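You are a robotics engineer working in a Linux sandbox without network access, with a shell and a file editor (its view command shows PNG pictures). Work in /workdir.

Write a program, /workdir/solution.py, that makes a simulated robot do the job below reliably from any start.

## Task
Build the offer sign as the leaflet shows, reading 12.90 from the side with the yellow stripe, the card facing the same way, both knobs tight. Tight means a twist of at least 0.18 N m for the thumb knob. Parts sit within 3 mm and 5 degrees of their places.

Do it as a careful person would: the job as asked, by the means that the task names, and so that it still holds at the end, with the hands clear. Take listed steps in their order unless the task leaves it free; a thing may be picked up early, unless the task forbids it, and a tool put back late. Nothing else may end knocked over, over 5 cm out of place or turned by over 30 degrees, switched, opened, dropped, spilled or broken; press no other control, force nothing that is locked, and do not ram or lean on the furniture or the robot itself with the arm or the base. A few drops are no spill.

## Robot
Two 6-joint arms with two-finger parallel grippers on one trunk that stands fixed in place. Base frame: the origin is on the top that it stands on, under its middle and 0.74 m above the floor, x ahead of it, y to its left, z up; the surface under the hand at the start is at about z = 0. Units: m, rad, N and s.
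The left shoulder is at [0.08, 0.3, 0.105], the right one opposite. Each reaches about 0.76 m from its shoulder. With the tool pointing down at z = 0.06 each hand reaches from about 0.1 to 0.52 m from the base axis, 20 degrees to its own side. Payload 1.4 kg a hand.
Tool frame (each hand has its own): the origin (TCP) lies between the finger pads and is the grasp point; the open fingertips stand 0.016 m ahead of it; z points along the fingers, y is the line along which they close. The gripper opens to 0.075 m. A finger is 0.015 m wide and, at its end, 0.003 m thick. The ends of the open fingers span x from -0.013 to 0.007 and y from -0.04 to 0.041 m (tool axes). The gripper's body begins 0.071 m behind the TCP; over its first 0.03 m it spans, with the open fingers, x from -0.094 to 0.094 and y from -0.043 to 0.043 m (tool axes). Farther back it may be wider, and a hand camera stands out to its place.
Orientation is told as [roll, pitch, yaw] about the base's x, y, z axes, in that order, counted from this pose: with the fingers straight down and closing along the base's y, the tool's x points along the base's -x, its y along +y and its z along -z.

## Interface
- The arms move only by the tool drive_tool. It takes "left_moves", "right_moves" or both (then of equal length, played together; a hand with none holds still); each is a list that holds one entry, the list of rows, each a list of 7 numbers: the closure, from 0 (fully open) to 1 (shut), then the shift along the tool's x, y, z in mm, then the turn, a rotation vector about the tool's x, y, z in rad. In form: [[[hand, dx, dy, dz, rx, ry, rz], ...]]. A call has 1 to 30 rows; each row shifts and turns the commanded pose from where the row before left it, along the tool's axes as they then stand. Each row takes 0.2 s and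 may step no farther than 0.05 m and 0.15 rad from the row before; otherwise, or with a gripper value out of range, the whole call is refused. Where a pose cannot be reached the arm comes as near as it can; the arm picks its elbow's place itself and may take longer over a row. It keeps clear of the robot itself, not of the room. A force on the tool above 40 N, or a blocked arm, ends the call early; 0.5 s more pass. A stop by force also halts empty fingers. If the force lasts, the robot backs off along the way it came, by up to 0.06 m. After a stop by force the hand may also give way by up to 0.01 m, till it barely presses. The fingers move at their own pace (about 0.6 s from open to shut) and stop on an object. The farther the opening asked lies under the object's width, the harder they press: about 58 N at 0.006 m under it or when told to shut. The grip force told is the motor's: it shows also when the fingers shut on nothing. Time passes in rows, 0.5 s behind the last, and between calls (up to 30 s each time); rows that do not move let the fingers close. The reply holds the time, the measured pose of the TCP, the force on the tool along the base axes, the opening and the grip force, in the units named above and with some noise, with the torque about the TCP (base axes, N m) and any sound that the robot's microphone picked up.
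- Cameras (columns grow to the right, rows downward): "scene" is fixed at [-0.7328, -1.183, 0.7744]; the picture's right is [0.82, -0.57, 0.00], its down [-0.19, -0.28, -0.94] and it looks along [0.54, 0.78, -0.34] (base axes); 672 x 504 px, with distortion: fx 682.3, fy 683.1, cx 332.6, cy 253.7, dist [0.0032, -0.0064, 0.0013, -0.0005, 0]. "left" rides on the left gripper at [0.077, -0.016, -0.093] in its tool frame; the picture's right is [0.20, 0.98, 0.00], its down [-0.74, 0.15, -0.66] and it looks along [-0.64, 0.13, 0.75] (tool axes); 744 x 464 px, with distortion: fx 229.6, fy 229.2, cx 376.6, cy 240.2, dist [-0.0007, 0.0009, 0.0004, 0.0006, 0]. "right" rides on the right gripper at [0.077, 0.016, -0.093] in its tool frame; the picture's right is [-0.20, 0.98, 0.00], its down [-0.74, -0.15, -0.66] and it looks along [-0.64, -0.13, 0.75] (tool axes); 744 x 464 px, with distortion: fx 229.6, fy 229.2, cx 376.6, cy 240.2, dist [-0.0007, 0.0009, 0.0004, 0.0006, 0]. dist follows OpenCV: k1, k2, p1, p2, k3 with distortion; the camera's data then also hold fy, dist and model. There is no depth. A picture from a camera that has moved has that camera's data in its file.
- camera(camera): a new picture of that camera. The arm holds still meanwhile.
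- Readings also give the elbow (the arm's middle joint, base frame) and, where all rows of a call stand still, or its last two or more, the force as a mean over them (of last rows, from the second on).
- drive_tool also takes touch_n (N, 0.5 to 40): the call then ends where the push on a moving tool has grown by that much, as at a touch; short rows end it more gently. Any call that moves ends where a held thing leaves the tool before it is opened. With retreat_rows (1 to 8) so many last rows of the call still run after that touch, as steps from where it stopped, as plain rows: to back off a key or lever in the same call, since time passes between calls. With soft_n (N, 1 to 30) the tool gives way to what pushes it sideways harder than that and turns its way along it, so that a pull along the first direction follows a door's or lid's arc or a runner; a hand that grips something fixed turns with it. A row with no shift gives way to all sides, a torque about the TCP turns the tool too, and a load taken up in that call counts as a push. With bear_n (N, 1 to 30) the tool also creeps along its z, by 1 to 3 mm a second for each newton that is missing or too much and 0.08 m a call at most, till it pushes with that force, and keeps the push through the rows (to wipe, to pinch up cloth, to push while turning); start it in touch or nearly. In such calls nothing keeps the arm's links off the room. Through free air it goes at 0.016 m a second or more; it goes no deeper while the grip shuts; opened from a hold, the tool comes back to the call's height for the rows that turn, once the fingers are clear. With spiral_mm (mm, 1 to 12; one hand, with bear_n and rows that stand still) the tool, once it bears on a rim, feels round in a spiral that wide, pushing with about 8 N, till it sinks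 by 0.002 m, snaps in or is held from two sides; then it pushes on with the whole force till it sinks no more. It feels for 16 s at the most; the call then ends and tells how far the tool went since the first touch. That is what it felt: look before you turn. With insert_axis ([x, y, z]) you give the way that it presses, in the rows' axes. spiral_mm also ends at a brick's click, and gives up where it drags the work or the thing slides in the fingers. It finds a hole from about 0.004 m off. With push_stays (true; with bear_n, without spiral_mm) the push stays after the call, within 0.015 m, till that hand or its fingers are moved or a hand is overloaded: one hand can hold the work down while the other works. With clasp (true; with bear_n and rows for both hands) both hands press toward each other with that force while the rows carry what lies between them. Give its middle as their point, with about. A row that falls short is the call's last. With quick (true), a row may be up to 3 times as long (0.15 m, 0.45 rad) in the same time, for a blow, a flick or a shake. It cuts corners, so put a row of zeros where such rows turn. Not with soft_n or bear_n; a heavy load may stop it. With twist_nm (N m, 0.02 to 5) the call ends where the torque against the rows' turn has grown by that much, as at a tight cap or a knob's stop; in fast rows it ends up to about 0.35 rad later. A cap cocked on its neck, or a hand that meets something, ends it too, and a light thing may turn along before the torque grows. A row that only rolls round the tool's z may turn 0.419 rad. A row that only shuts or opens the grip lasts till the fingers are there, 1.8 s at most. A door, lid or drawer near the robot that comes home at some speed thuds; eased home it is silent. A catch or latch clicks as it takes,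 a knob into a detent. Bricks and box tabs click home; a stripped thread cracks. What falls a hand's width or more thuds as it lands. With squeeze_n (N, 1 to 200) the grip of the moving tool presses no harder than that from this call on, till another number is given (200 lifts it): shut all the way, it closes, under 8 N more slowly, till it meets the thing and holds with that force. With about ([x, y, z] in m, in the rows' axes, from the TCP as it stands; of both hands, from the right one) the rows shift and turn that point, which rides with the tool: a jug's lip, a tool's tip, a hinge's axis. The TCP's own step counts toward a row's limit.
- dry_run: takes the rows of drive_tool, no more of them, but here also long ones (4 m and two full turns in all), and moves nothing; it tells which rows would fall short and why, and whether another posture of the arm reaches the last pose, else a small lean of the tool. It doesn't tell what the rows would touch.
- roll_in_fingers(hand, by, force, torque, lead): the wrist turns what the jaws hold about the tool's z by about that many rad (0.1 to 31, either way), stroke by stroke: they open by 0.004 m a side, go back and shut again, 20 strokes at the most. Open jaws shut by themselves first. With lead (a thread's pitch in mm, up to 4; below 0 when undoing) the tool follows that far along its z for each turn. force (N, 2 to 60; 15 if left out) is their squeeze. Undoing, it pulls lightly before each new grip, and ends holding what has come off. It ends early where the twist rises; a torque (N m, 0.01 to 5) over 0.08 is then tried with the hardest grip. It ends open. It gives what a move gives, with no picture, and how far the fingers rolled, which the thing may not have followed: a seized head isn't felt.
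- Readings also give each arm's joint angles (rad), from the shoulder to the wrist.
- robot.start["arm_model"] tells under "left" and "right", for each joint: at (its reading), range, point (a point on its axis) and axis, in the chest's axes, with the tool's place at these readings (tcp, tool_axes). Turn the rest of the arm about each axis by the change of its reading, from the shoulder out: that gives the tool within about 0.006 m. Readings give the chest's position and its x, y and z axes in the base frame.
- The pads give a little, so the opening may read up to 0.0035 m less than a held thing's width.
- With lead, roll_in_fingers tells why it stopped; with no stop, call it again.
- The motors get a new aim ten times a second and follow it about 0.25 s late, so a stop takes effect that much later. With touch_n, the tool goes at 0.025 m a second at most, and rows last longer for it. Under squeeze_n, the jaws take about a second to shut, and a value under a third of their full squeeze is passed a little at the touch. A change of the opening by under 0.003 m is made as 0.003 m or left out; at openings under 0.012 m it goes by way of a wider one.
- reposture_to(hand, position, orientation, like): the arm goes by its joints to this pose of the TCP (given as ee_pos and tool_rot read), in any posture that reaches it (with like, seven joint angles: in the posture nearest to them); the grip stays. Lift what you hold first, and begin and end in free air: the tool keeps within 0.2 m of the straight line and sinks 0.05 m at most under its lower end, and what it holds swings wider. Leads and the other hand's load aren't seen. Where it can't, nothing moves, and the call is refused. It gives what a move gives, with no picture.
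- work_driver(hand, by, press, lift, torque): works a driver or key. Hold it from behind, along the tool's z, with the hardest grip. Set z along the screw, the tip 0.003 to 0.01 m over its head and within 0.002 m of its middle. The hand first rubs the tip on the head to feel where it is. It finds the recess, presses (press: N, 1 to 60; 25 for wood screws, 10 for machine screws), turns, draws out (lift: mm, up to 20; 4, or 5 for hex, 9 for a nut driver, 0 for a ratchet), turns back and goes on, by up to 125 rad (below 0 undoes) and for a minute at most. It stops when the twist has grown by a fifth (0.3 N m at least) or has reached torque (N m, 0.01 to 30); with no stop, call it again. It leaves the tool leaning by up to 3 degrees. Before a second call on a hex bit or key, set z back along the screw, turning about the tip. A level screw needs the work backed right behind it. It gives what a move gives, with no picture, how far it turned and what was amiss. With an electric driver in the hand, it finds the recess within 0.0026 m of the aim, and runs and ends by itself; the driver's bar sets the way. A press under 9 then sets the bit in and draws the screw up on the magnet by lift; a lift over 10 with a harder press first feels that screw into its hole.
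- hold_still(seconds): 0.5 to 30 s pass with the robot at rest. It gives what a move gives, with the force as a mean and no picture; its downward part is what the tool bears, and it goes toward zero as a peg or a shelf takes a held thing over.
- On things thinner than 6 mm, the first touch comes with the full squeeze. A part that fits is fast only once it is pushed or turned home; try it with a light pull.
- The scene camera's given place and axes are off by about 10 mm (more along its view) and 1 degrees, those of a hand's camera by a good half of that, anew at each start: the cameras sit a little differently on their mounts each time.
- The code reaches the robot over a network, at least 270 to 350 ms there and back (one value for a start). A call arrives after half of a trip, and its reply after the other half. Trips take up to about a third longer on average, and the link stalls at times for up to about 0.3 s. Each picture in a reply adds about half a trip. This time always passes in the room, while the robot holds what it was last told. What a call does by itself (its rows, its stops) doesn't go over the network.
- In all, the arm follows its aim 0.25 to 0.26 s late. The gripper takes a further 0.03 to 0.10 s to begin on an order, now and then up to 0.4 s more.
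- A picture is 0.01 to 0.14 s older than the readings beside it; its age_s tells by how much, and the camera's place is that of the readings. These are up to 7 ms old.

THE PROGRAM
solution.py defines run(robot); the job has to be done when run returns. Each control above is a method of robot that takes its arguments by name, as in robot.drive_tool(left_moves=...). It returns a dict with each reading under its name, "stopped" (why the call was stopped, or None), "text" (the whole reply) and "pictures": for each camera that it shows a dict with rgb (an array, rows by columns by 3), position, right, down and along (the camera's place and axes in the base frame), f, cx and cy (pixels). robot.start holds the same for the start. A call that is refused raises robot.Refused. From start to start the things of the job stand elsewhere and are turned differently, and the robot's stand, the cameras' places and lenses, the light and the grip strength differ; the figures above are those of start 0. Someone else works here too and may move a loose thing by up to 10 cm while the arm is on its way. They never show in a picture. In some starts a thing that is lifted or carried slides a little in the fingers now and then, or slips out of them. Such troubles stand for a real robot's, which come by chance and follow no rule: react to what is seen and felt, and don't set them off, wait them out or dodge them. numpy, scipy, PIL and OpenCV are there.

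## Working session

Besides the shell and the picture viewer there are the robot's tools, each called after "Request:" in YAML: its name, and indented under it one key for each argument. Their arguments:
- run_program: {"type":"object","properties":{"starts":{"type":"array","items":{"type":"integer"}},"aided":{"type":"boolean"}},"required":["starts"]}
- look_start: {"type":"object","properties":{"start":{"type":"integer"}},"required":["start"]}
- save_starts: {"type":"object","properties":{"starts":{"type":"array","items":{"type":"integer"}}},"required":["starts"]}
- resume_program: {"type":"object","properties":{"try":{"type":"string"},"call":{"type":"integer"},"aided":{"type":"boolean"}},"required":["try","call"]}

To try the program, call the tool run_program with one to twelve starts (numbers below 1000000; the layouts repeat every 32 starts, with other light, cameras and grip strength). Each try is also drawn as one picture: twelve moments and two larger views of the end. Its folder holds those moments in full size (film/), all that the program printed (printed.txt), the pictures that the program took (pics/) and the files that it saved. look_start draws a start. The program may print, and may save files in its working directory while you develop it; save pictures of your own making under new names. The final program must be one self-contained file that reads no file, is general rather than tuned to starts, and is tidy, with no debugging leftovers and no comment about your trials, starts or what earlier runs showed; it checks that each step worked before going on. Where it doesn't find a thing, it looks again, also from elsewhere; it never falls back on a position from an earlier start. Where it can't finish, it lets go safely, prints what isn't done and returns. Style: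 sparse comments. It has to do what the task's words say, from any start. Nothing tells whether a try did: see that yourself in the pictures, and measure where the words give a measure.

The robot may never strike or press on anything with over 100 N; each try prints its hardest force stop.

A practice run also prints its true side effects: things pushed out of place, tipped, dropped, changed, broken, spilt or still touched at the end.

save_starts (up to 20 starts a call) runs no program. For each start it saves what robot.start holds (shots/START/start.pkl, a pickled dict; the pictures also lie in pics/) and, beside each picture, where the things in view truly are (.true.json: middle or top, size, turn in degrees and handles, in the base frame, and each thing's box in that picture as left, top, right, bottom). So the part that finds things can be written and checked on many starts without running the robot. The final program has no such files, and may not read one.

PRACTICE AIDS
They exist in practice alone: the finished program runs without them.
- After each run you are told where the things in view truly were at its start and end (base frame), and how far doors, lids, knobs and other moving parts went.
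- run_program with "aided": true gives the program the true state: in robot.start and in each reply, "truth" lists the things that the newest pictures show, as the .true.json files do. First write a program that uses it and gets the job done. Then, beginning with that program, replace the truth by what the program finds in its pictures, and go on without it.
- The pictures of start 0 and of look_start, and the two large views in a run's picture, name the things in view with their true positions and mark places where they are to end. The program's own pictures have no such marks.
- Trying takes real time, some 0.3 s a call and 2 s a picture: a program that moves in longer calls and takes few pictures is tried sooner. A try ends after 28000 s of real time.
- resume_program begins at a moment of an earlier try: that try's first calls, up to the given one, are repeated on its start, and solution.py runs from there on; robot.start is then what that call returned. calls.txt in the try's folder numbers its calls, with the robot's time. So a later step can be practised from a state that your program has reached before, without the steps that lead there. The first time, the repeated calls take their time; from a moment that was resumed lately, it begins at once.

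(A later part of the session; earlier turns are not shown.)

Request:
resume_program:
  try: "045_start343"
  call: 846
  aided: true

```text
start 343: the program ran to its end; ended at 3285 s after 575 calls; force stops 0; side effects: none; picture: runs/047_start343/film.png
truly, at the start (base frame, m): tile rail middle [0.21, 0.481, 0.007], turned -85.0 degrees; card rail middle [0.321, 0.37, 0.01], turned -89.0 degrees; top rail middle [0.456, 0.453, 0.006], turned 62.0 degrees; sign post middle [0.335, 0.15, 0.091], turned -83.0 degrees; sign post middle [0.342, 0.09, 0.091], turned -83.0 degrees; offer card middle [0.382, 0.126, 0.043], turned -83.0 degrees; figure one tile middle [0.233, -0.128, 0.025], turned -112.0 degrees; figure two tile middle [0.298, -0.144, 0.025], turned 122.0 degrees; decimal point tile middle [0.344, -0.216, 0.025], turned -109.0 degrees; figure nine tile middle [0.106, 0.056, 0.025], turned -2.0 degrees; figure zero tile middle [0.173, -0.314, 0.025], turned 33.0 degrees; thumb knob middle [0.11, 0.169, 0.01], turned -26.0 degrees; thumb knob middle [0.263, 0.387, 0.01], turned 174.0 degrees; figure three tile middle [0.265, -0.25, 0.025], turned -86.0 degrees; post holder middle [0.359, 0.123, 0.012], turned -83.0 degrees; figure six tile middle [0.185, -0.18, 0.025], turned -92.0 degrees
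truly, at the end (base frame, m): tile rail middle [0.2, 0.1, 0.047], turned 90.0 degrees; card rail middle [0.2, 0.1, 0.104], turned -90.0 degrees; top rail middle [0.2, 0.101, 0.168], turned -90.0 degrees; sign post middle [0.2, 0.2, 0.099], turned -92.0 degrees; sign post middle [0.2, 0.0, 0.099], turned 177.0 degrees; offer card middle [0.2, 0.101, 0.136], turned -90.0 degrees; figure one tile middle [0.2, 0.164, 0.073], turned -90.0 degrees; figure two tile middle [0.2, 0.13, 0.073], turned -90.0 degrees; decimal point tile middle [0.2, 0.104, 0.073], turned -90.0 degrees; figure nine tile middle [0.2, 0.077, 0.073], turned -90.0 degrees; figure zero tile middle [0.2, 0.039, 0.073], turned -90.0 degrees; thumb knob middle [0.2, 0.0, 0.184], turned -93.0 degrees; thumb knob middle [0.2, 0.2, 0.184], turned -126.0 degrees; lane divider middle [0.22, -0.549, 0.026], turned -92.0 degrees; lane divider middle [0.22, -0.596, 0.026], turned -89.0 degrees; violet price fence middle [0.33, -0.565, 0.026], turned -90.0 degrees
-24.6 t0
 428 turn 0.7 None knob bel [100.2, 0.1, 189.5] tilt [-6.4, -0.7] yaw -138.6 err [0.2, 0.1, 0.5] 18.4 t0
 435 turn 1.1 None knob bel [100.2, 0.1, 189.2] tilt [-5.8, -0.8] yaw -138.6 err [0.2, 0.1, 0.2] -31.6 t0
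 440 turn 1.5 None knob bel [100.2, 0.2, 188.9] tilt [-5.7, -0.9] yaw -138.6 err [0.2, 0.2, -0.1] 9.4 t0
 447 turn 1.8 None knob bel [100.2, 0.2, 188.5] tilt [-6.1, -0.9] yaw -138.6 err [0.2, 0.2, 0.5] -39.6 t0
 452 turn 2.2 None knob bel [100.3, 0.2, 188.1] tilt [-6.5, -0.7] yaw -138.6 err [0.3, 0.2, 0.1] 1.4 t0
 453 trouble: the knob is not where it was None knob bel [100.3, 0.2, 188.1] tilt [-6.5, -0.7] yaw -138.6 err [0.3, 0.2, 0.1] 1.4 t0
 480 guess 0.6215
 480 found None knob bel [100.4, -0.2, 188.1] tilt [-14.0, 10.3] yaw -138.9 err [0.4, -0.2, 0.1] 1.1 t0
 480 stroke right [-4.     -6.3    -0.5646] knob bel [100.4, -0.2, 188.1] tilt [-14.0, 10.3] yaw -138.9 err [0.4, -0.2, 0.1] 1.1 t0
 484 check [] knob bel [100.3, 0.2, 188.2] tilt [2.4, -1.2] yaw -138.5 err [0.3, 0.2, 0.2] 1.5 t0
 486 check [] knob bel [100.3, 0.1, 188.4] tilt [3.2, 0.3] yaw -138.4 err [0.3, 0.1, 0.4] 1.6 t0
 493 idle 0.055
 495 turn 0.0 None knob bel [100.5, 0.3, 188.1] tilt [-1.6, -1.0] yaw -138.4 err [0.5, 0.3, 0.1] 1.6 t0
 501 turn 0.4 None knob bel [100.5, 0.4, 187.8] tilt [-3.7, -1.9] yaw -138.5 err [0.5, 0.4, 0.8] 42.5 t0
 507 turn 0.7 None knob bel [100.6, 0.5, 187.6] tilt [-4.1, -2.1] yaw -138.5 err [0.6, 0.5, 0.6] -6.5 t0
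 514 turn 1.1 None knob bel [100.7, 0.5, 187.2] tilt [-5.5, -2.3] yaw -138.5 err [0.7, 0.5, 0.2] 34.5 t0
 520 turn 1.5 None knob bel [100.7, 0.5, 186.9] tilt [-5.8, -2.0] yaw -138.5 err [0.7, 0.5, 0.9] -13.5 t0
 525 turn 1.8 None knob bel [100.7, 0.6, 186.5] tilt [-6.2, -2.4] yaw -138.6 err [0.7, 0.6, 0.5] 27.4 t0
 532 turn 2.2 None knob bel [100.8, 0.6, 186.2] tilt [-6.5, -2.2] yaw -138.6 err [0.8, 0.6, 0.2] -22.6 t0
 537 turn 2.6 None knob bel [100.8, 0.7, 185.8] tilt [-6.6, -2.4] yaw -138.6 err [0.8, 0.7, 0.8] 20.4 t0
 542 turn 2.9 None knob bel [100.9, 0.7, 185.4] tilt [-6.8, -2.7] yaw -138.7 err [0.9, 0.7, 0.4] -30.7 t0
 549 turn 3.3 None knob bel [100.9, 0.7, 185.1] tilt [-7.2, -2.3] yaw -138.7 err [0.9, 0.7, 0.1] 11.3 t0
 554 turn 3.7 None knob bel [100.9, 0.8, 184.9] tilt [-7.7, -2.2] yaw -138.7 err [0.9, 0.8, 0.9] -36.7 t0
 563 turn 4.0 None knob bel [100.9, 0.8, 184.7] tilt [-7.8, -2.1] yaw -138.7 err [0.9, 0.8, 0.7] 34.3 t0
 572 turned None knob bel [101.0, 0.8, 184.6] tilt [-7.9, -2.4] yaw -138.6 err [1.0, 0.8, 0.6] 44.4 t0
```

```bash
cd /workdir && grep -v " twist\| hit \| turn [0-9]" runs/047_start343/log.txt | cut -c1-190 | head -70; grep " twist" runs/047_start343/log.txt | awk '{printf "%s:%s ",$1,$3}'; python tools/build.py && python -c "import solution" && grep -n "note(\|keep(\|r1(" solution.py; diff bak/solution_045.py solution.py
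```

```text
 103 leaflet [0.0141 0.0916 0.2433 0.5532 0.1854 0.0557]
 112 stroke left [-6.2    -7.5    -0.4794] knob bel [-99.7, 0.1, 189.2] tilt [-5.7, 0.6] yaw -0.0 err [0.3, 0.1, 0.2] 34.0 t0
 118 check [] knob bel [-99.9, 0.1, 189.1] tilt [-0.9, 0.6] yaw 95.3 err [0.1, 0.1, 0.1] 39.3 t0
 120 check [] knob bel [-100.0, 0.1, 189.1] tilt [-1.0, 0.6] yaw 95.3 err [0.0, 0.1, 0.1] 39.3 t0
 127 idle 0.045
 183 trouble: the knob is not where it was None knob bel [-100.0, -0.2, 186.9] tilt [-1.4, 5.0] yaw 95.3 err [0.0, -0.2, -0.1] -34.7 t0
 215 guess 0.5456
 232 guess 0.527
 232 rummage [0.124 0.169 0.012] [0.1489 0.5545]
 252 guess 0.5554
 252 found None knob bel [-100.2, 0.0, 186.9] tilt [2.4, 2.6] yaw 95.3 err [-0.2, 0.0, -0.1] -34.7 t0
 252 stroke left [-6.1    -7.6    -0.5646] knob bel [-100.2, 0.0, 186.9] tilt [2.4, 2.6] yaw 95.3 err [-0.2, 0.0, -0.1] -34.7 t0
 256 check [] knob bel [-100.2, 0.0, 186.9] tilt [0.0, 0.1] yaw 101.1 err [-0.2, 0.0, -0.1] -28.9 t0
 258 check [] knob bel [-100.0, -0.2, 186.9] tilt [-1.2, 3.0] yaw 101.3 err [-0.0, -0.2, -0.1] -28.7 t0
 265 idle 0.065
 362 turned None knob bel [-99.6, -0.7, 184.0] tilt [-5.7, 15.5] yaw 101.8 err [0.4, -0.7, -0.0] -42.2 t0
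ODD 363 ['every row is in reach']
 363 plan [ 0.5756 -1.      1.      0.    ] knob bel [-69.5, -90.6, 10.2] tilt [-0.6, -1.0] yaw -47.7 err [-0.5, -0.6, 0.2] -21.7 t0
 371 check [0.55] knob bel [-69.5, -90.6, 10.1] tilt [-0.8, -1.1] yaw -47.6 err [-0.5, -0.6, 0.1] -21.6 t0
 373 check [0.6512] knob bel [-69.5, -90.6, 10.1] tilt [-1.3, -1.3] yaw -47.4 err [-0.5, -0.6, 0.1] -21.4 t0
 375 at None knob bel [-69.5, -90.6, 10.0] tilt [-1.1, -1.1] yaw -47.2 err [-0.5, -0.6, 0.0] -21.2 t0
 375 residual [ 0.001  -0.0003 -0.0005]
 375 residual [ 0.001  -0.0003 -0.0005]
 376 gap 0.0266
 378 lifted None knob bel [-65.0, -89.5, 25.2] tilt [-10.7, 17.7] yaw -48.0 err [0.0, 0.5, 0.2] -22.0 t2 hand [-2.1, 0.5, 14.7]
 380 watch 2.6909
 384 both [0.7097 0.9583] knob bel [97.1, -0.0, 223.3] tilt [6.9, -5.3] yaw -89.6 err [0.1, 1.0, 0.3] -16.6 t0 hand [-2.8, 1.0, 15.8]
 387 both [0.7714 0.9362] knob bel [97.7, -1.1, 201.0] tilt [14.6, 1.1] yaw -89.9 err [-0.3, 0.9, -0.0] -16.9 t1 hand [-2.9, 0.7, 15.6]
 392 both [0.8056 0.9362] knob bel [100.1, -0.3, 200.4] tilt [0.8, 0.6] yaw -90.0 err [-0.9, 0.7, 0.4] -17.0 t2 hand [-2.4, 0.2, 15.7]
 393 down 0.000 0.0007 knob bel [98.8, 1.0, 189.7] tilt [13.6, -7.9] yaw -90.1 err [-0.2, 1.0, -0.3] -17.1 t0 hand [-3.2, 0.7, 15.5]
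 397 both [0.6087 0.6833] knob bel [99.7, 0.5, 189.7] tilt [3.9, -3.4] yaw -89.9 err [-0.3, 0.5, -0.3] -16.9 t0
 397 stroke right [-4.     -6.3    -0.5646] knob bel [99.7, 0.5, 189.7] tilt [3.9, -3.4] yaw -89.9 err [-0.3, 0.5, -0.3] -16.9 t0
 403 check [] knob bel [99.9, 0.1, 190.0] tilt [-1.4, 0.3] yaw -138.6 err [-0.1, 0.1, -0.0] 24.4 t0
 405 check [] knob bel [100.0, 0.1, 190.1] tilt [-1.3, 1.3] yaw -138.6 err [0.0, 0.1, 0.1] 24.4 t0
 412 idle 0.05
 453 trouble: the knob is not where it was None knob bel [100.3, 0.2, 188.1] tilt [-6.5, -0.7] yaw -138.6 err [0.3, 0.2, 0.1] 1.4 t0
 480 guess 0.6215
 480 found None knob bel [100.4, -0.2, 188.1] tilt [-14.0, 10.3] yaw -138.9 err [0.4, -0.2, 0.1] 1.1 t0
 480 stroke right [-4.     -6.3    -0.5646] knob bel [100.4, -0.2, 188.1] tilt [-14.0, 10.3] yaw -138.9 err [0.4, -0.2, 0.1] 1.1 t0
 484 check [] knob bel [100.3, 0.2, 188.2] tilt [2.4, -1.2] yaw -138.5 err [0.3, 0.2, 0.2] 1.5 t0
 486 check [] knob bel [100.3, 0.1, 188.4] tilt [3.2, 0.3] yaw -138.4 err [0.3, 0.1, 0.4] 1.6 t0
 493 idle 0.055
 572 turned None knob bel [101.0, 0.8, 184.6] tilt [-7.9, -2.4] yaw -138.6 err [1.0, 0.8, 0.6] 44.4 t0
323:-0.005 324:0.025 325:0.015 326:0.005 333:0.005 334:-0.005 335:-0.005 336:-0.025 342:0.065 343:0.025 344:0.035 345:0.005 352:0.155 353:0.225 354:0.215 355:0.285 356:0.295 357:0.315 358:0.295 359:0.345 556:-0.015 557:0.025 558:0.055 559:0.035 565:0.225 566:0.235 567:0.245 568:0.385 569:0.335 1984,1987c1984,1987
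<     def look_around(self, thing):
<         """Take pictures of a thing from above and from two sides."""
<         points = apply(thing.T, grid([-0.5, 0, 0.5], [-0.5, 0.5], [-0.5, 0, 0.5]) * thing.shape.size)
<         sideways = unit(np.cross(thing.T[:3, thing.shape.size.argmax()] + 0.1 * thing.T[:3, 0] + 0.01 * EX, EZ))
---
>     def look_around(self, thing, T):
>         """Take pictures of a thing's place from above and from two sides."""
>         points = apply(T, grid([-0.5, 0, 0.5], [-0.5, 0.5], [-0.5, 0, 0.5]) * thing.shape.size)
>         sideways = unit(np.cross(T[:3, thing.shape.size.argmax()] + 0.1 * T[:3, 0] + 0.01 * EX, EZ))
1998c1998
<         self.look_around(thing)
---
>         self.look_around(thing, thing.T)
2009c2009
<         self.look_around(thing)
---
>         self.look_around(thing, thing.T)
2029a2030,2031
>             for T in [T for T in guesses if T[2, 3] > LYING and norm(pos(T) - centre) < 0.05][:1]:
>                 self.look_around(first, T)
2662c2664
<             free = within_limits(q, 0.08)
---
>             free = within_limits(q, 0.08) & (q[:, 2] > ELBOW_BEND + 0.65)
2892c2894,2895
<                     self.relocate(self.lost, places if self.lost[0] is thing else [self.lost[0].pose()])
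---
>                     last = [self.lost[0].pose()] if self.lost[0] is not thing or self.sits(thing, seats) else []
>                     self.relocate(self.lost, last + places if self.lost[0] is thing else last)
```

```bash
cd /workdir/dev && export OMP_NUM_THREADS=1 && python - <<'E'
from off import *
d='047_start343';L=looks(d);j=L[min(L)];j.__class__=Builder
n=pic_names(d);print(len(n),min(n),max(n))
for a in j.arms: a.held=None
k0,k1=j.knobs;k1.arm=None;k1.T=None;T0=k0.T;k0.T=None
ps=[]
off=846 if max(n)>846 else 0
for c,nm in n.items():
    if 183<c-off<=252 or 95<c-off<=112:
        for a in j.arms: a.q=mirrored(a,PARK)
        p=load_pic(j,d,nm);j.take_in(p);ps.append(p)
for name,T in (('there',shifted(j.base.T@place(KNOB,-SPAN*MM),-0.002*EZ)),('empty',j.base.T@place(KNOB,SPAN*MM))):
    j.put(k0,T,STANDING);print(name,[ (round(norm(pos(p.pose())-pos(T)),2),None if (s:=j.track(p,k0,need=np.inf)) is None else round(s,2)) for p in j.nearest_views(T,ps,14)],j.support(k0,T,ps,STANDING))
out=[]
for f in sorted(glob.glob('/workdir/runs/03[7-9]_*/s7.pkl')):
    j=restore(f);j.__class__=Builder
    out+=[j.support(j.knobs[0],j.base.T@place(KNOB,x*MM),j.pictures,STANDING) for x in (-SPAN,SPAN)]
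print(np.sort(np.round(out,2)))
E
```

```text
123 2 422
there [(np.float64(0.1), np.float64(0.64)), (np.float64(0.12), np.float64(0.56)), (np.float64(0.12), np.float64(0.89)), (np.float64(0.12), np.float64(0.86)), (np.float64(0.12), np.float64(0.83)), (np.float64(0.12), np.float64(0.86)), (np.float64(0.12), np.float64(0.88)), (np.float64(0.12), np.float64(0.9)), (np.float64(0.12), np.float64(0.85)), (np.float64(0.12), np.float64(0.86)), (np.float64(0.12), np.float64(0.88)), (np.float64(0.12), np.float64(0.86)), (np.float64(0.16), np.float64(0.0)), (np.float64(0.21), np.float64(0.68))] 0.7267628205128205
empty [(np.float64(0.17), np.float64(0.46)), (np.float64(0.18), np.float64(0.18)), (np.float64(0.19), np.float64(0.26)), (np.float64(0.2), np.float64(0.24)), (np.float64(0.16), np.float64(0.48)), (np.float64(0.25), np.float64(0.2)), (np.float64(0.25), np.float64(0.12)), (np.float64(0.31), np.float64(0.16)), (np.float64(0.54), None), (np.float64(0.23), None), (np.float64(0.49), None), (np.float64(0.43), None), (np.float64(0.58), None), (np.float64(0.54), None)] 0.28834514170040487
[0.   0.   0.   0.   0.   0.11 0.12 0.16 0.23 0.26 0.26 0.26 0.27 0.28 0.28 0.29 0.29 0.29 0.32 0.33 0.35 0.38 0.38 0.4  0.4  0.4  0.41 0.41 0.44 0.44 0.45 0.47 0.48
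 0.48 0.48 0.51 0.53 0.54 0.58 0.63 0.63 0.65 0.68 0.81]
```

```bash
cd /workdir && python tools/build.py && python -c "import solution" && cp solution.py bak/solution_048.py && rm -rf bak/src_048 && cp -r src bak/src_048 && md5sum solution.py
```

```text
a60841cfb9e1943e49ba5704d364611e  solution.py
```

Request:
run_program:
  starts: [344,345,346,347,348,349,350,351,356,358,360,375]

```text
start 344: the program ran to its end; ended at 2427 s after 1052 calls; force stops 0; side effects: none; picture: runs/048_start344/film.png
truly, at the start (base frame, m): tile rail middle [0.364, 0.358, 0.007], turned -96.0 degrees; card rail middle [0.262, 0.444, 0.01], turned -90.0 degrees; top rail middle [0.568, 0.318, 0.006], turned -2.0 degrees; sign post middle [0.335, 0.126, 0.091], turned -90.0 degrees; sign post middle [0.334, 0.066, 0.091], turned -90.0 degrees; offer card middle [0.378, 0.096, 0.043], turned -90.0 degrees; figure one tile middle [0.363, -0.244, 0.025], turned 111.0 degrees; figure two tile middle [0.157, -0.163, 0.025], turned -106.0 degrees; decimal point tile middle [0.277, -0.023, 0.025], turned -109.0 degrees; figure nine tile middle [0.093, -0.069, 0.025], turned -115.0 degrees; figure zero tile middle [0.136, 0.172, 0.025], turned 117.0 degrees; thumb knob middle [0.155, 0.423, 0.01], turned -81.0 degrees; thumb knob middle [0.125, 0.473, 0.01], turned 21.0 degrees; figure three tile middle [0.315, -0.2, 0.025], turned -86.0 degrees; post holder middle [0.354, 0.096, 0.012], turned -90.0 degrees; sign base middle [0.25, 0.15, 0.018], turned -90.0 degrees
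truly, at the end (base frame, m): tile rail middle [0.25, 0.15, 0.047], turned 90.0 degrees; card rail middle [0.25, 0.15, 0.104], turned 90.0 degrees; top rail middle [0.25, 0.15, 0.168], turned -90.0 degrees; sign post middle [0.25, 0.25, 0.099], turned -93.0 degrees; sign post middle [0.25, 0.05, 0.099], turned 177.0 degrees; offer card middle [0.25, 0.15, 0.136], turned -90.0 degrees; figure one tile middle [0.25, 0.214, 0.073], turned -90.0 degrees; figure two tile middle [0.25, 0.18, 0.073], turned -90.0 degrees; decimal point tile middle [0.25, 0.154, 0.073], turned -90.0 degrees; figure nine tile middle [0.25, 0.127, 0.073], turned -90.0 degrees; figure zero tile middle [0.25, 0.089, 0.073], turned -90.0 degrees; thumb knob middle [0.25, 0.05, 0.184], turned 92.0 degrees; thumb knob middle [0.25, 0.25, 0.184], turned -178.0 degrees; lane divider middle [0.27, -0.499, 0.026], turned -92.0 degrees; violet price fence middle [0.38, -0.515, 0.026], turned -90.0 degrees; back stop middle [0.38, -0.625, 0.048], turned -90.0 degrees
The sign is built.

start 345: the program ran to its end; ended at 2634 s after 1167 calls; force stops 0; side effects: none; picture: runs/048_start345/film.png
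truly, at the start (base frame, m): tile rail middle [0.459, 0.37, 0.007], turned -91.0 degrees; card rail middle [0.258, 0.528, 0.01], turned 156.0 degrees; top rail middle [0.58, 0.279, 0.006], turned -116.0 degrees; sign post middle [0.355, 0.206, 0.091], turned -89.0 degrees; sign post middle [0.355, 0.146, 0.091], turned -89.0 degrees; offer card middle [0.399, 0.177, 0.043], turned -89.0 degrees; figure one tile middle [0.13, -0.025, 0.025], turned 144.0 degrees; figure two tile middle [0.254, -0.062, 0.025], turned 50.0 degrees; decimal point tile middle [0.05, -0.099, 0.025], turned -88.0 degrees; figure nine tile middle [0.308, -0.255, 0.025], turned 166.0 degrees; figure zero tile middle [0.142, -0.165, 0.025], turned 154.0 degrees; thumb knob middle [0.57, 0.458, 0.01], turned -19.0 degrees; post holder middle [0.375, 0.177, 0.012], turned -89.0 degrees; figure three tile middle [0.315, -0.2, 0.025], turned -86.0 degrees; offer sign leaflet middle [0.573, -0.15, 0.133], turned -92.0 degrees; sign base middle [0.25, 0.15, 0.018], turned -90.0 degrees
truly, at the end (base frame, m): tile rail middle [0.25, 0.15, 0.047], turned 90.0 degrees; card rail middle [0.25, 0.15, 0.104], turned -90.0 degrees; top rail middle [0.25, 0.15, 0.168], turned -90.0 degrees; sign post middle [0.25, 0.25, 0.099], turned -92.0 degrees; sign post middle [0.25, 0.05, 0.099], turned 177.0 degrees; offer card middle [0.25, 0.15, 0.136], turned -90.0 degrees; figure one tile middle [0.25, 0.215, 0.073], turned -91.0 degrees; figure two tile middle [0.25, 0.181, 0.073], turned -90.0 degrees; decimal point tile middle [0.25, 0.154, 0.073], turned -90.0 degrees; figure nine tile middle [0.25, 0.127, 0.073], turned -90.0 degrees; figure zero tile middle [0.25, 0.089, 0.073], turned -90.0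 degrees; thumb knob middle [0.25, 0.05, 0.184], turned -36.0 degrees; thumb knob middle [0.25, 0.25, 0.184], turned -74.0 degrees; lane divider middle [0.27, -0.499, 0.026], turned -92.0 degrees; lane divider middle [0.27, -0.546, 0.026], turned -89.0 degrees; lane divider middle [0.27, -0.593, 0.026], turned -91.0 degrees
The sign is built.

start 346: the program ran to its end; ended at 3142 s after 1320 calls; force stops 0; side effects: none; picture: runs/048_start346/film.png
truly, at the start (base frame, m): tile rail middle [0.244, 0.203, 0.007], turned -77.0 degrees; card rail middle [0.329, 0.152, 0.01], turned 100.0 degrees; top rail middle [0.496, 0.078, 0.006], turned -37.0 degrees; sign post middle [0.385, -0.11, 0.091], turned -90.0 degrees; sign post middle [0.385, -0.17, 0.091], turned -90.0 degrees; offer card middle [0.429, -0.14, 0.043], turned -90.0 degrees; figure one tile middle [0.144, -0.467, 0.025], turned 107.0 degrees; figure two tile middle [0.13, -0.398, 0.025], turned 153.0 degrees; decimal point tile middle [0.4, -0.309, 0.025], turned -58.0 degrees; figure nine tile middle [0.493, -0.141, 0.025], turned -140.0 degrees; figure zero tile middle [0.333, -0.245, 0.025], turned 112.0 degrees; thumb knob middle [0.116, 0.166, 0.01], turned -128.0 degrees; post holder middle [0.405, -0.14, 0.012], turned -90.0 degrees; offer sign leaflet middle [0.625, -0.297, 0.133], turned -90.0 degrees; figure six tile middle [0.235, -0.43, 0.025], turned -92.0 degrees; sign base middle [0.25, -0.15, 0.018], turned -90.0 degrees
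truly, at the end (base frame, m): tile rail middle [0.25, -0.15, 0.047], turned -90.0 degrees; card rail middle [0.25, -0.15, 0.104], turned 90.0 degrees; top rail middle [0.25, -0.15, 0.168], turned -90.0 degrees; sign post middle [0.25, -0.05, 0.099], turned -2.0 degrees; sign post middle [0.25, -0.25, 0.099], turned -93.0 degrees; offer card middle [0.25, -0.15, 0.136], turned -90.0 degrees; figure one tile middle [0.25, -0.086, 0.073], turned -90.0 degrees; figure two tile middle [0.25, -0.119, 0.073], turned -90.0 degrees; decimal point tile middle [0.25, -0.145, 0.073], turned -91.0 degrees; figure nine tile middle [0.249, -0.172, 0.073], turned -90.0 degrees; figure zero tile middle [0.25, -0.21, 0.073], turned -91.0 degrees; thumb knob middle [0.249, -0.05, 0.184], turned -78.0 degrees; thumb knob middle [0.249, -0.25, 0.184], turned 74.0 degrees; figure six tile middle [0.235, -0.43, 0.025], turned -92.0 degrees; figure three tile middle [0.315, -0.5, 0.025], turned -86.0 degrees
The sign is built.

start 347: the program ran to its end; ended at 2530 s after 1187 calls; force stops 0; side effects: none; picture: runs/048_start347/film.png
truly, at the start (base frame, m): tile rail middle [0.418, -0.015, 0.007], turned -3.0 degrees; card rail middle [0.266, 0.185, 0.01], turned 104.0 degrees; top rail middle [0.469, 0.168, 0.006], turned -2.0 degrees; sign post middle [0.356, -0.163, 0.091], turned -92.0 degrees; sign post middle [0.353, -0.223, 0.091], turned -92.0 degrees; offer card middle [0.399, -0.195, 0.043], turned -92.0 degrees; figure one tile middle [0.173, -0.377, 0.025], turned -25.0 degrees; figure two tile middle [0.055, -0.447, 0.025], turned 164.0 degrees; decimal point tile middle [0.378, -0.504, 0.025], turned 131.0 degrees; figure nine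 tile middle [0.264, -0.369, 0.025], turned -150.0 degrees; figure zero tile middle [0.111, -0.604, 0.025], turned 166.0 degrees; thumb knob middle [0.051, -0.145, 0.01], turned 85.0 degrees; post holder middle [0.375, -0.194, 0.012], turned -92.0 degrees; offer sign leaflet middle [0.569, -0.357, 0.133], turned -87.0 degrees; sign base middle [0.2, -0.2, 0.018], turned -90.0 degrees; figure six tile middle [0.185, -0.48, 0.025], turned -92.0 degrees
truly, at the end (base frame, m): tile rail middle [0.2, -0.2, 0.047], turned 90.0 degrees; card rail middle [0.2, -0.2, 0.104], turned 90.0 degrees; top rail middle [0.2, -0.199, 0.168], turned -90.0 degrees; sign post middle [0.2, -0.1, 0.099], turned -92.0 degrees; sign post middle [0.2, -0.3, 0.099], turned -92.0 degrees; offer card middle [0.2, -0.2, 0.136], turned -90.0 degrees; figure one tile middle [0.2, -0.136, 0.073], turned -90.0 degrees; figure two tile middle [0.2, -0.171, 0.073], turned -90.0 degrees; decimal point tile middle [0.2, -0.197, 0.073], turned -91.0 degrees; figure nine tile middle [0.199, -0.223, 0.073], turned -91.0 degrees; figure zero tile middle [0.199, -0.261, 0.073], turned -90.0 degrees; thumb knob middle [0.199, -0.1, 0.184], turned -71.0 degrees; thumb knob middle [0.199, -0.3, 0.184], turned 48.0 degrees; figure six tile middle [0.185, -0.48, 0.025], turned -92.0 degrees; figure three tile middle [0.265, -0.55, 0.025], turned -86.0 degrees; sign base middle [0.2, -0.2, 0.018], turned -90.0 degrees
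The sign is built.

start 348: the program ran to its end; ended at 2678 s after 1146 calls; force stops 0; side effects: none; picture: runs/048_start348/film.png
truly, at the start (base frame, m): tile rail middle [0.197, 0.155, 0.007], turned 6.0 degrees; card rail middle [0.402, 0.255, 0.01], turned -83.0 degrees; top rail middle [0.57, 0.098, 0.006], turned 137.0 degrees; sign post middle [0.385, 0.017, 0.091], turned -84.0 degrees; sign post middle [0.391, -0.043, 0.091], turned -84.0 degrees; offer card middle [0.432, -0.008, 0.043], turned -84.0 degrees; figure one tile middle [0.345, -0.329, 0.025], turned -74.0 degrees; figure two tile middle [0.098, -0.111, 0.025], turned -35.0 degrees; decimal point tile middle [0.421, -0.293, 0.025], turned -130.0 degrees; figure nine tile middle [0.253, -0.266, 0.025], turned 24.0 degrees; figure zero tile middle [0.174, -0.378, 0.025], turned 27.0 degrees; thumb knob middle [0.08, 0.002, 0.01], turned 11.0 degrees; thumb knob middle [0.201, 0.226, 0.01], turned -142.0 degrees; figure three tile middle [0.315, -0.4, 0.025], turned -86.0 degrees; figure six tile middle [0.235, -0.33, 0.025], turned -92.0 degrees; offer sign leaflet middle [0.616, -0.279, 0.133], turned -94.0 degrees
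truly, at the end (base frame, m): tile rail middle [0.25, -0.05, 0.047], turned 90.0 degrees; card rail middle [0.25, -0.05, 0.104], turned -90.0 degrees; top rail middle [0.25, -0.049, 0.168], turned 90.0 degrees; sign post middle [0.25, 0.05, 0.099], turned -92.0 degrees; sign post middle [0.25, -0.15, 0.099], turned -92.0 degrees; offer card middle [0.25, -0.05, 0.136], turned -90.0 degrees; figure one tile middle [0.25, 0.014, 0.073], turned -90.0 degrees; figure two tile middle [0.25, -0.02, 0.073], turned -90.0 degrees; decimal point tile middle [0.249, -0.047, 0.073], turned -90.0 degrees; figure nine tile middle [0.25, -0.074, 0.073], turned -90.0 degrees; figure zero tile middle [0.249, -0.111, 0.073], turned -90.0 degrees; thumb knob middle [0.249, -0.15, 0.184], turned -127.0 degrees; thumb knob middle [0.249, 0.05, 0.184], turned 129.0 degrees; figure three tile middle [0.315, -0.4, 0.025], turned -86.0 degrees; figure six tile middle [0.235, -0.33, 0.025], turned -92.0 degrees; lane divider middle [0.27, -0.699, 0.026], turned -92.0 degrees
The sign is built.

start 349: the program ran to its end; ended at 2493 s after 1076 calls; force stops 0; side effects: none; picture: runs/048_start349/film.png
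truly, at the start (base frame, m): tile rail middle [0.227, 0.35, 0.007], turned -75.0 degrees; card rail middle [0.332, 0.322, 0.01], turned -99.0 degrees; top rail middle [0.425, 0.464, 0.006], turned -73.0 degrees; sign post middle [0.295, 0.114, 0.091], turned -92.0 degrees; sign post middle [0.293, 0.054, 0.091], turned -92.0 degrees; offer card middle [0.338, 0.082, 0.043], turned -92.0 degrees; figure one tile middle [0.32, -0.062, 0.025], turned 112.0 degrees; figure two tile middle [0.148, -0.24, 0.025], turned 117.0 degrees; decimal point tile middle [0.407, -0.047, 0.025], turned -90.0 degrees; figure nine tile middle [0.268, -0.186, 0.025], turned -159.0 degrees; figure zero tile middle [0.368, -0.149, 0.025], turned -27.0 degrees; thumb knob middle [0.508, 0.294, 0.01], turned 10.0 degrees; thumb knob middle [0.127, 0.432, 0.01], turned -14.0 degrees; figure three tile middle [0.265, -0.3, 0.025], turned -86.0 degrees; offer sign leaflet middle [0.574, -0.15, 0.133], turned -90.0 degrees; figure six tile middle [0.185, -0.23, 0.025], turned -92.0 degrees
truly, at the end (base frame, m): tile rail middle [0.2, 0.05, 0.047], turned -90.0 degrees; card rail middle [0.2, 0.05, 0.104], turned 90.0 degrees; top rail middle [0.2, 0.051, 0.168], turned 90.0 degrees; sign post middle [0.2, 0.15, 0.099], turned -92.0 degrees; sign post middle [0.2, -0.05, 0.099], turned 177.0 degrees; offer card middle [0.2, 0.05, 0.136], turned -90.0 degrees; figure one tile middle [0.201, 0.114, 0.073], turned -90.0 degrees; figure two tile middle [0.2, 0.078, 0.073], turned -90.0 degrees; decimal point tile middle [0.2, 0.052, 0.073], turned -90.0 degrees; figure nine tile middle [0.2, 0.025, 0.073], turned -90.0 degrees; figure zero tile middle [0.2, -0.011, 0.073], turned -90.0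 degrees; thumb knob middle [0.2, -0.05, 0.184], turned -69.0 degrees; thumb knob middle [0.2, 0.15, 0.184], turned 130.0 degrees; lane divider middle [0.22, -0.599, 0.026], turned -92.0 degrees; lane divider middle [0.22, -0.646, 0.026], turned -89.0 degrees; violet price fence middle [0.33, -0.615, 0.026], turned -90.0 degrees
The sign is built.

start 350: the program ran to its end; ended at 2591 s after 1107 calls; force stops 0; side effects: none; picture: runs/048_start350/film.png
truly, at the start (base frame, m): tile rail middle [0.098, 0.071, 0.007], turned -34.0 degrees; card rail middle [0.242, 0.111, 0.01], turned -60.0 degrees; top rail middle [0.287, 0.223, 0.006], turned 139.0 degrees; sign post middle [0.404, -0.053, 0.091], turned -46.0 degrees; sign post middle [0.446, -0.096, 0.091], turned -46.0 degrees; offer card middle [0.456, -0.044, 0.043], turned -46.0 degrees; figure one tile middle [0.35, -0.351, 0.025], turned 175.0 degrees; figure two tile middle [0.494, -0.003, 0.025], turned 99.0 degrees; decimal point tile middle [0.611, -0.266, 0.025], turned -125.0 degrees; figure nine tile middle [0.71, -0.404, 0.025], turned -63.0 degrees; figure zero tile middle [0.529, -0.23, 0.025], turned -13.0 degrees; thumb knob middle [0.243, -0.01, 0.01], turned 125.0 degrees; thumb knob middle [0.083, -0.149, 0.01], turned -48.0 degrees; sign base middle [0.354, -0.212, 0.018], turned -45.0 degrees; figure six tile middle [0.541, -0.421, 0.025], turned -47.0 degrees; post holder middle [0.439, -0.061, 0.012], turned -46.0 degrees
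truly, at the end (base frame, m): tile rail middle [0.354, -0.212, 0.047], turned -45.0 degrees; card rail middle [0.354, -0.212, 0.104], turned 135.0 degrees; top rail middle [0.354, -0.212, 0.168], turned 135.0 degrees; sign post middle [0.283, -0.141, 0.099], turned -48.0 degrees; sign post middle [0.424, -0.283, 0.099], turned -48.0 degrees; offer card middle [0.354, -0.212, 0.136], turned -45.0 degrees; figure one tile middle [0.308, -0.167, 0.073], turned -45.0 degrees; figure two tile middle [0.333, -0.191, 0.073], turned -45.0 degrees; decimal point tile middle [0.351, -0.209, 0.073], turned -44.0 degrees; figure nine tile middle [0.37, -0.229, 0.073], turned -45.0 degrees; figure zero tile middle [0.397, -0.256, 0.073], turned -45.0 degrees; thumb knob middle [0.424, -0.283, 0.184], turned 19.0 degrees; thumb knob middle [0.283, -0.142, 0.184], turned 175.0 degrees
The sign is built.

start 351: the program ran to its end; ended at 2488 s after 1094 calls; force stops 0; side effects: none; picture: runs/048_start351/film.png
truly, at the start (base frame, m): tile rail middle [0.22, 0.37, 0.007], turned 104.0 degrees; card rail middle [0.542, 0.275, 0.01], turned 77.0 degrees; top rail middle [0.378, 0.333, 0.006], turned 90.0 degrees; sign post middle [0.356, 0.066, 0.091], turned -96.0 degrees; sign post middle [0.35, 0.006, 0.091], turned -96.0 degrees; offer card middle [0.397, 0.032, 0.043], turned -96.0 degrees; figure one tile middle [0.419, -0.279, 0.025], turned 173.0 degrees; figure two tile middle [0.381, -0.184, 0.025], turned -97.0 degrees; decimal point tile middle [0.503, 0.129, 0.025], turned 10.0 degrees; figure nine tile middle [0.481, -0.024, 0.025], turned -37.0 degrees; figure zero tile middle [0.141, -0.299, 0.025], turned -130.0 degrees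; thumb knob middle [0.451, 0.412, 0.01], turned 6.0 degrees; thumb knob middle [0.136, 0.068, 0.01], turned 63.0 degrees; figure three tile middle [0.315, -0.3, 0.025], turned -86.0 degrees; figure six tile middle [0.235, -0.23, 0.025], turned -92.0 degrees; offer sign leaflet middle [0.624, -0.15, 0.133], turned -90.0 degrees
truly, at the end (base frame, m): tile rail middle [0.25, 0.05, 0.047], turned 90.0 degrees; card rail middle [0.25, 0.05, 0.104], turned -90.0 degrees; top rail middle [0.251, 0.05, 0.168], turned -90.0 degrees; sign post middle [0.25, -0.05, 0.099], turned -93.0 degrees; offer card middle [0.25, 0.05, 0.136], turned -90.0 degrees; figure nine tile middle [0.25, 0.026, 0.073], turned -91.0 degrees; figure zero tile middle [0.25, -0.011, 0.073], turned -91.0 degrees; thumb knob middle [0.25, 0.15, 0.184], turned -71.0 degrees; thumb knob middle [0.25, -0.05, 0.184], turned 10.0 degrees; lane divider middle [0.27, -0.599, 0.026], turned -92.0 degrees; lane divider middle [0.27, -0.646, 0.026], turned -89.0 degrees; figure three tile middle [0.315, -0.3, 0.025], turned -86.0 degrees; violet price fence middle [0.38, -0.615, 0.026], turned -90.0 degrees; lane divider middle [0.27, -0.693, 0.026], turned -91.0 degrees; figure six tile middle [0.235, -0.23, 0.025], turned -92.0 degrees; aloe price fence middle [0.42, -0.615, 0.026], turned -90.0 degrees
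The sign is built.

start 356: the program ran to its end; ended at 2449 s after 1057 calls; force stops 0; side effects: none; picture: runs/048_start356/film.png
truly, at the start (base frame, m): tile rail middle [0.054, 0.719, 0.007], turned -82.0 degrees; card rail middle [0.325, 0.818, 0.01], turned -107.0 degrees; top rail middle [0.591, 0.759, 0.006], turned -45.0 degrees; sign post middle [0.34, 0.497, 0.091], turned -92.0 degrees; sign post middle [0.338, 0.437, 0.091], turned -92.0 degrees; offer card middle [0.383, 0.466, 0.043], turned -92.0 degrees; figure one tile middle [0.247, 0.094, 0.025], turned -163.0 degrees; figure two tile middle [0.133, 0.345, 0.025], turned 77.0 degrees; decimal point tile middle [0.103, 0.122, 0.025], turned 114.0 degrees; figure nine tile middle [0.162, 0.097, 0.025], turned 116.0 degrees; figure zero tile middle [0.405, 0.304, 0.025], turned -135.0 degrees; thumb knob middle [0.343, 0.661, 0.01], turned 90.0 degrees; back stop middle [0.38, -0.325, 0.048], turned -90.0 degrees; back stop middle [0.42, -0.325, 0.048], turned -90.0 degrees; back stop middle [0.46, -0.325, 0.048], turned -90.0 degrees; slotted plate holder middle [0.42, -0.26, 0.008], turned -90.0 degrees
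truly, at the end (base frame, m): tile rail middle [0.25, 0.45, 0.047], turned -90.0 degrees; card rail middle [0.25, 0.45, 0.104], turned -90.0 degrees; top rail middle [0.251, 0.45, 0.168], turned 90.0 degrees; sign post middle [0.25, 0.55, 0.099], turned -3.0 degrees; sign post middle [0.25, 0.35, 0.099], turned -93.0 degrees; offer card middle [0.25, 0.45, 0.136], turned -90.0 degrees; figure one tile middle [0.25, 0.514, 0.073], turned -90.0 degrees; figure two tile middle [0.25, 0.481, 0.073], turned -90.0 degrees; decimal point tile middle [0.25, 0.455, 0.073], turned -90.0 degrees; figure nine tile middle [0.25, 0.428, 0.073], turned -90.0 degrees; figure zero tile middle [0.249, 0.39, 0.073], turned -90.0 degrees; thumb knob middle [0.25, 0.35, 0.184], turned 167.0 degrees; thumb knob middle [0.25, 0.55, 0.184], turned 78.0 degrees; sign base middle [0.25, 0.45, 0.018], turned -90.0 degrees; post holder middle [0.36, 0.466, 0.012], turned -92.0 degrees; lane divider middle [0.27, -0.293, 0.026], turned -91.0 degrees
The sign is built.

start 358: the program ran to its end; ended at 2704 s after 1149 calls; force stops 0; side effects: none; picture: runs/048_start358/film.png
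truly, at the start (base frame, m): tile rail middle [0.445, 0.396, 0.007], turned 115.0 degrees; card rail middle [0.579, 0.257, 0.01], turned -135.0 degrees; top rail middle [0.647, 0.254, 0.006], turned -135.0 degrees; sign post middle [0.463, 0.066, 0.091], turned -156.0 degrees; sign post middle [0.408, 0.042, 0.091], turned -156.0 degrees; offer card middle [0.453, 0.013, 0.043], turned -156.0 degrees; figure one tile middle [0.327, -0.047, 0.025], turned -168.0 degrees; figure two tile middle [0.147, -0.151, 0.025], turned 74.0 degrees; decimal point tile middle [0.223, -0.065, 0.025], turned 7.0 degrees; figure nine tile middle [0.282, -0.203, 0.025], turned -162.0 degrees; figure zero tile middle [0.045, 0.079, 0.025], turned 19.0 degrees; thumb knob middle [0.677, -0.011, 0.01], turned 120.0 degrees; thumb knob middle [0.45, 0.24, 0.01], turned 6.0 degrees; sign base middle [0.283, 0.141, 0.018], turned -135.0 degrees; offer sign leaflet middle [0.392, -0.289, 0.133], turned -135.0 degrees; post holder middle [0.443, 0.035, 0.012], turned -156.0 degrees
truly, at the end (base frame, m): tile rail middle [0.283, 0.141, 0.047], turned 45.0 degrees; card rail middle [0.283, 0.141, 0.104], turned -135.0 degrees; top rail middle [0.283, 0.142, 0.168], turned -135.0 degrees; sign post middle [0.354, 0.212, 0.099], turned -137.0 degrees; sign post middle [0.212, 0.071, 0.099], turned -138.0 degrees; offer card middle [0.283, 0.142, 0.136], turned -135.0 degrees; figure one tile middle [0.328, 0.187, 0.073], turned -135.0 degrees; figure two tile middle [0.305, 0.163, 0.073], turned -136.0 degrees; decimal point tile middle [0.286, 0.144, 0.073], turned -136.0 degrees; figure nine tile middle [0.267, 0.125, 0.073], turned -136.0 degrees; figure zero tile middle [0.24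, 0.099, 0.073], turned -136.0 degrees; thumb knob middle [0.212, 0.071, 0.184], turned 154.0 degrees; thumb knob middle [0.354, 0.212, 0.184], turned -6.0 degrees; offer sign leaflet middle [0.392, -0.289, 0.133], turned -135.0 degrees
The sign is built.

start 360: the program ran to its end; ended at 2656 s after 1143 calls; force stops 0; side effects: none; picture: runs/048_start360/film.png
truly, at the start (base frame, m): tile rail middle [0.272, 0.263, 0.007], turned -93.0 degrees; card rail middle [0.347, 0.169, 0.01], turned -85.0 degrees; top rail middle [0.438, 0.156, 0.006], turned 107.0 degrees; sign post middle [0.317, -0.122, 0.091], turned -84.0 degrees; offer card middle [0.358, -0.087, 0.043], turned -84.0 degrees; figure one tile middle [0.268, -0.344, 0.025], turned -1.0 degrees; figure two tile middle [0.169, -0.421, 0.025], turned -117.0 degrees; decimal point tile middle [0.43, -0.155, 0.025], turned -135.0 degrees; figure nine tile middle [0.25, -0.282, 0.025], turned -3.0 degrees; figure zero tile middle [0.376, -0.275, 0.025], turned 56.0 degrees; thumb knob middle [0.126, 0.114, 0.01], turned 169.0 degrees; thumb knob middle [0.207, 0.196, 0.01], turned -17.0 degrees; offer sign leaflet middle [0.578, -0.256, 0.133], turned -90.0 degrees; figure three tile middle [0.265, -0.4, 0.025], turned -86.0 degrees; figure six tile middle [0.185, -0.33, 0.025], turned -92.0 degrees; post holder middle [0.334, -0.09, 0.012], turned -84.0 degrees
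truly, at the end (base frame, m): tile rail middle [0.2, -0.05, 0.047], turned -90.0 degrees; card rail middle [0.2, -0.05, 0.104], turned -90.0 degrees; top rail middle [0.2, -0.051, 0.168], turned 90.0 degrees; sign post middle [0.2, 0.05, 0.099], turned -2.0 degrees; sign post middle [0.2, -0.15, 0.099], turned -93.0 degrees; offer card middle [0.2, -0.05, 0.136], turned -90.0 degrees; figure one tile middle [0.2, 0.014, 0.073], turned -91.0 degrees; figure two tile middle [0.2, -0.019, 0.073], turned -90.0 degrees; decimal point tile middle [0.2, -0.045, 0.073], turned -90.0 degrees; figure nine tile middle [0.2, -0.072, 0.073], turned -90.0 degrees; figure zero tile middle [0.199, -0.11, 0.073], turned -90.0 degrees; thumb knob middle [0.2, -0.15, 0.184], turned 95.0 degrees; figure three tile middle [0.265, -0.4, 0.025], turned -86.0 degrees; figure six tile middle [0.185, -0.33, 0.025], turned -92.0 degrees; lane divider middle [0.22, -0.699, 0.026], turned -92.0 degrees; violet price fence middle [0.33, -0.715, 0.026], turned -90.0 degrees
The sign is built.

start 375: the program ran to its end; ended at 2579 s after 1115 calls; force stops 0; side effects: none; picture: runs/048_start375/film.png
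truly, at the start (base frame, m): tile rail middle [0.21, 0.481, 0.007], turned -85.0 degrees; card rail middle [0.321, 0.37, 0.01], turned -89.0 degrees; top rail middle [0.456, 0.453, 0.006], turned 62.0 degrees; sign post middle [0.335, 0.15, 0.091], turned -83.0 degrees; sign post middle [0.342, 0.09, 0.091], turned -83.0 degrees; offer card middle [0.382, 0.126, 0.043], turned -83.0 degrees; figure one tile middle [0.233, -0.128, 0.025], turned -112.0 degrees; figure two tile middle [0.298, -0.144, 0.025], turned 122.0 degrees; decimal point tile middle [0.344, -0.216, 0.025], turned -109.0 degrees; figure nine tile middle [0.106, 0.056, 0.025], turned -2.0 degrees; figure zero tile middle [0.173, -0.314, 0.025], turned 33.0 degrees; thumb knob middle [0.11, 0.169, 0.01], turned -26.0 degrees; thumb knob middle [0.263, 0.387, 0.01], turned 174.0 degrees; figure three tile middle [0.265, -0.25, 0.025], turned -86.0 degrees; post holder middle [0.359, 0.123, 0.012], turned -83.0 degrees; figure six tile middle [0.185, -0.18, 0.025], turned -92.0 degrees
truly, at the end (base frame, m): tile rail middle [0.2, 0.1, 0.047], turned 90.0 degrees; card rail middle [0.2, 0.1, 0.104], turned 90.0 degrees; top rail middle [0.201, 0.101, 0.168], turned -90.0 degrees; sign post middle [0.2, 0.2, 0.099], turned -92.0 degrees; sign post middle [0.2, 0.0, 0.099], turned 177.0 degrees; offer card middle [0.2, 0.1, 0.136], turned -90.0 degrees; figure zero tile middle [0.2, 0.039, 0.073], turned -91.0 degrees; thumb knob middle [0.2, 0.0, 0.184], turned -70.0 degrees; thumb knob middle [0.2, 0.2, 0.184], turned 153.0 degrees; lane divider middle [0.22, -0.549, 0.026], turned -92.0 degrees; lane divider middle [0.22, -0.596, 0.026], turned -89.0 degrees; violet price fence middle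 [0.33, -0.565, 0.026], turned -90.0 degrees; lane divider middle [0.22, -0.643, 0.026], turned -91.0 degrees; aloe price fence middle [0.37, -0.565, 0.026], turned -90.0 degrees; back stop middle [0.33, -0.675, 0.048], turned -90.0 degrees; back stop middle [0.37, -0.675, 0.048], turned -90.0 degrees
The sign is built.
```

```bash
cd /workdir && md5sum solution.py bak/solution_048.py runs/048_start375/solution.py && export OMP_NUM_THREADS=1 && cd dev && python - <<'E'
from off import *
ims=[]
for d,c in (('048_start351',(0.25,0.05)),('048_start360',(0.2,-0.05)),('048_start375',(0.2,0.1))):
    names=sorted([f[:-4] for f in os.listdir(f'/workdir/runs/{d}/pics') if f.endswith('png')],key=lambda f:int(f.split('_')[0]))[-62:]
    sc=[]
    for n in names:
        im=cv2.imread(f'/workdir/runs/{d}/pics/{n}.png');s=json.load(open(f'/workdir/runs/{d}/pics/{n}.json'))
        h=cv2.cvtColor(im,cv2.COLOR_BGR2HSV);y=((h[...,0]>18)&(h[...,0]<34)&(h[...,1]>150)&(h[...,2]>70)).sum()
        sc.append(y*(s['position'][0]<c[0]-0.03))
    order=np.argsort(sc)[::-1];late=len(names)-14+int(np.argmax(sc[-14:]))
    for k in (order[0],late if sc[late] else order[1],len(names)-1):
        im=cv2.resize(cv2.imread(f'/workdir/runs/{d}/pics/{names[k]}.png')[::-1,::-1].copy(),(660,412));cv2.putText(im,d[-3:]+' '+names[k],(5,22),0,.7,(0,0,255),2);ims.append(im)
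sheet(ims,3)
E
```

```text
a60841cfb9e1943e49ba5704d364611e  solution.py
a60841cfb9e1943e49ba5704d364611e  bak/solution_048.py
a60841cfb9e1943e49ba5704d364611e  runs/048_start375/solution.py
```

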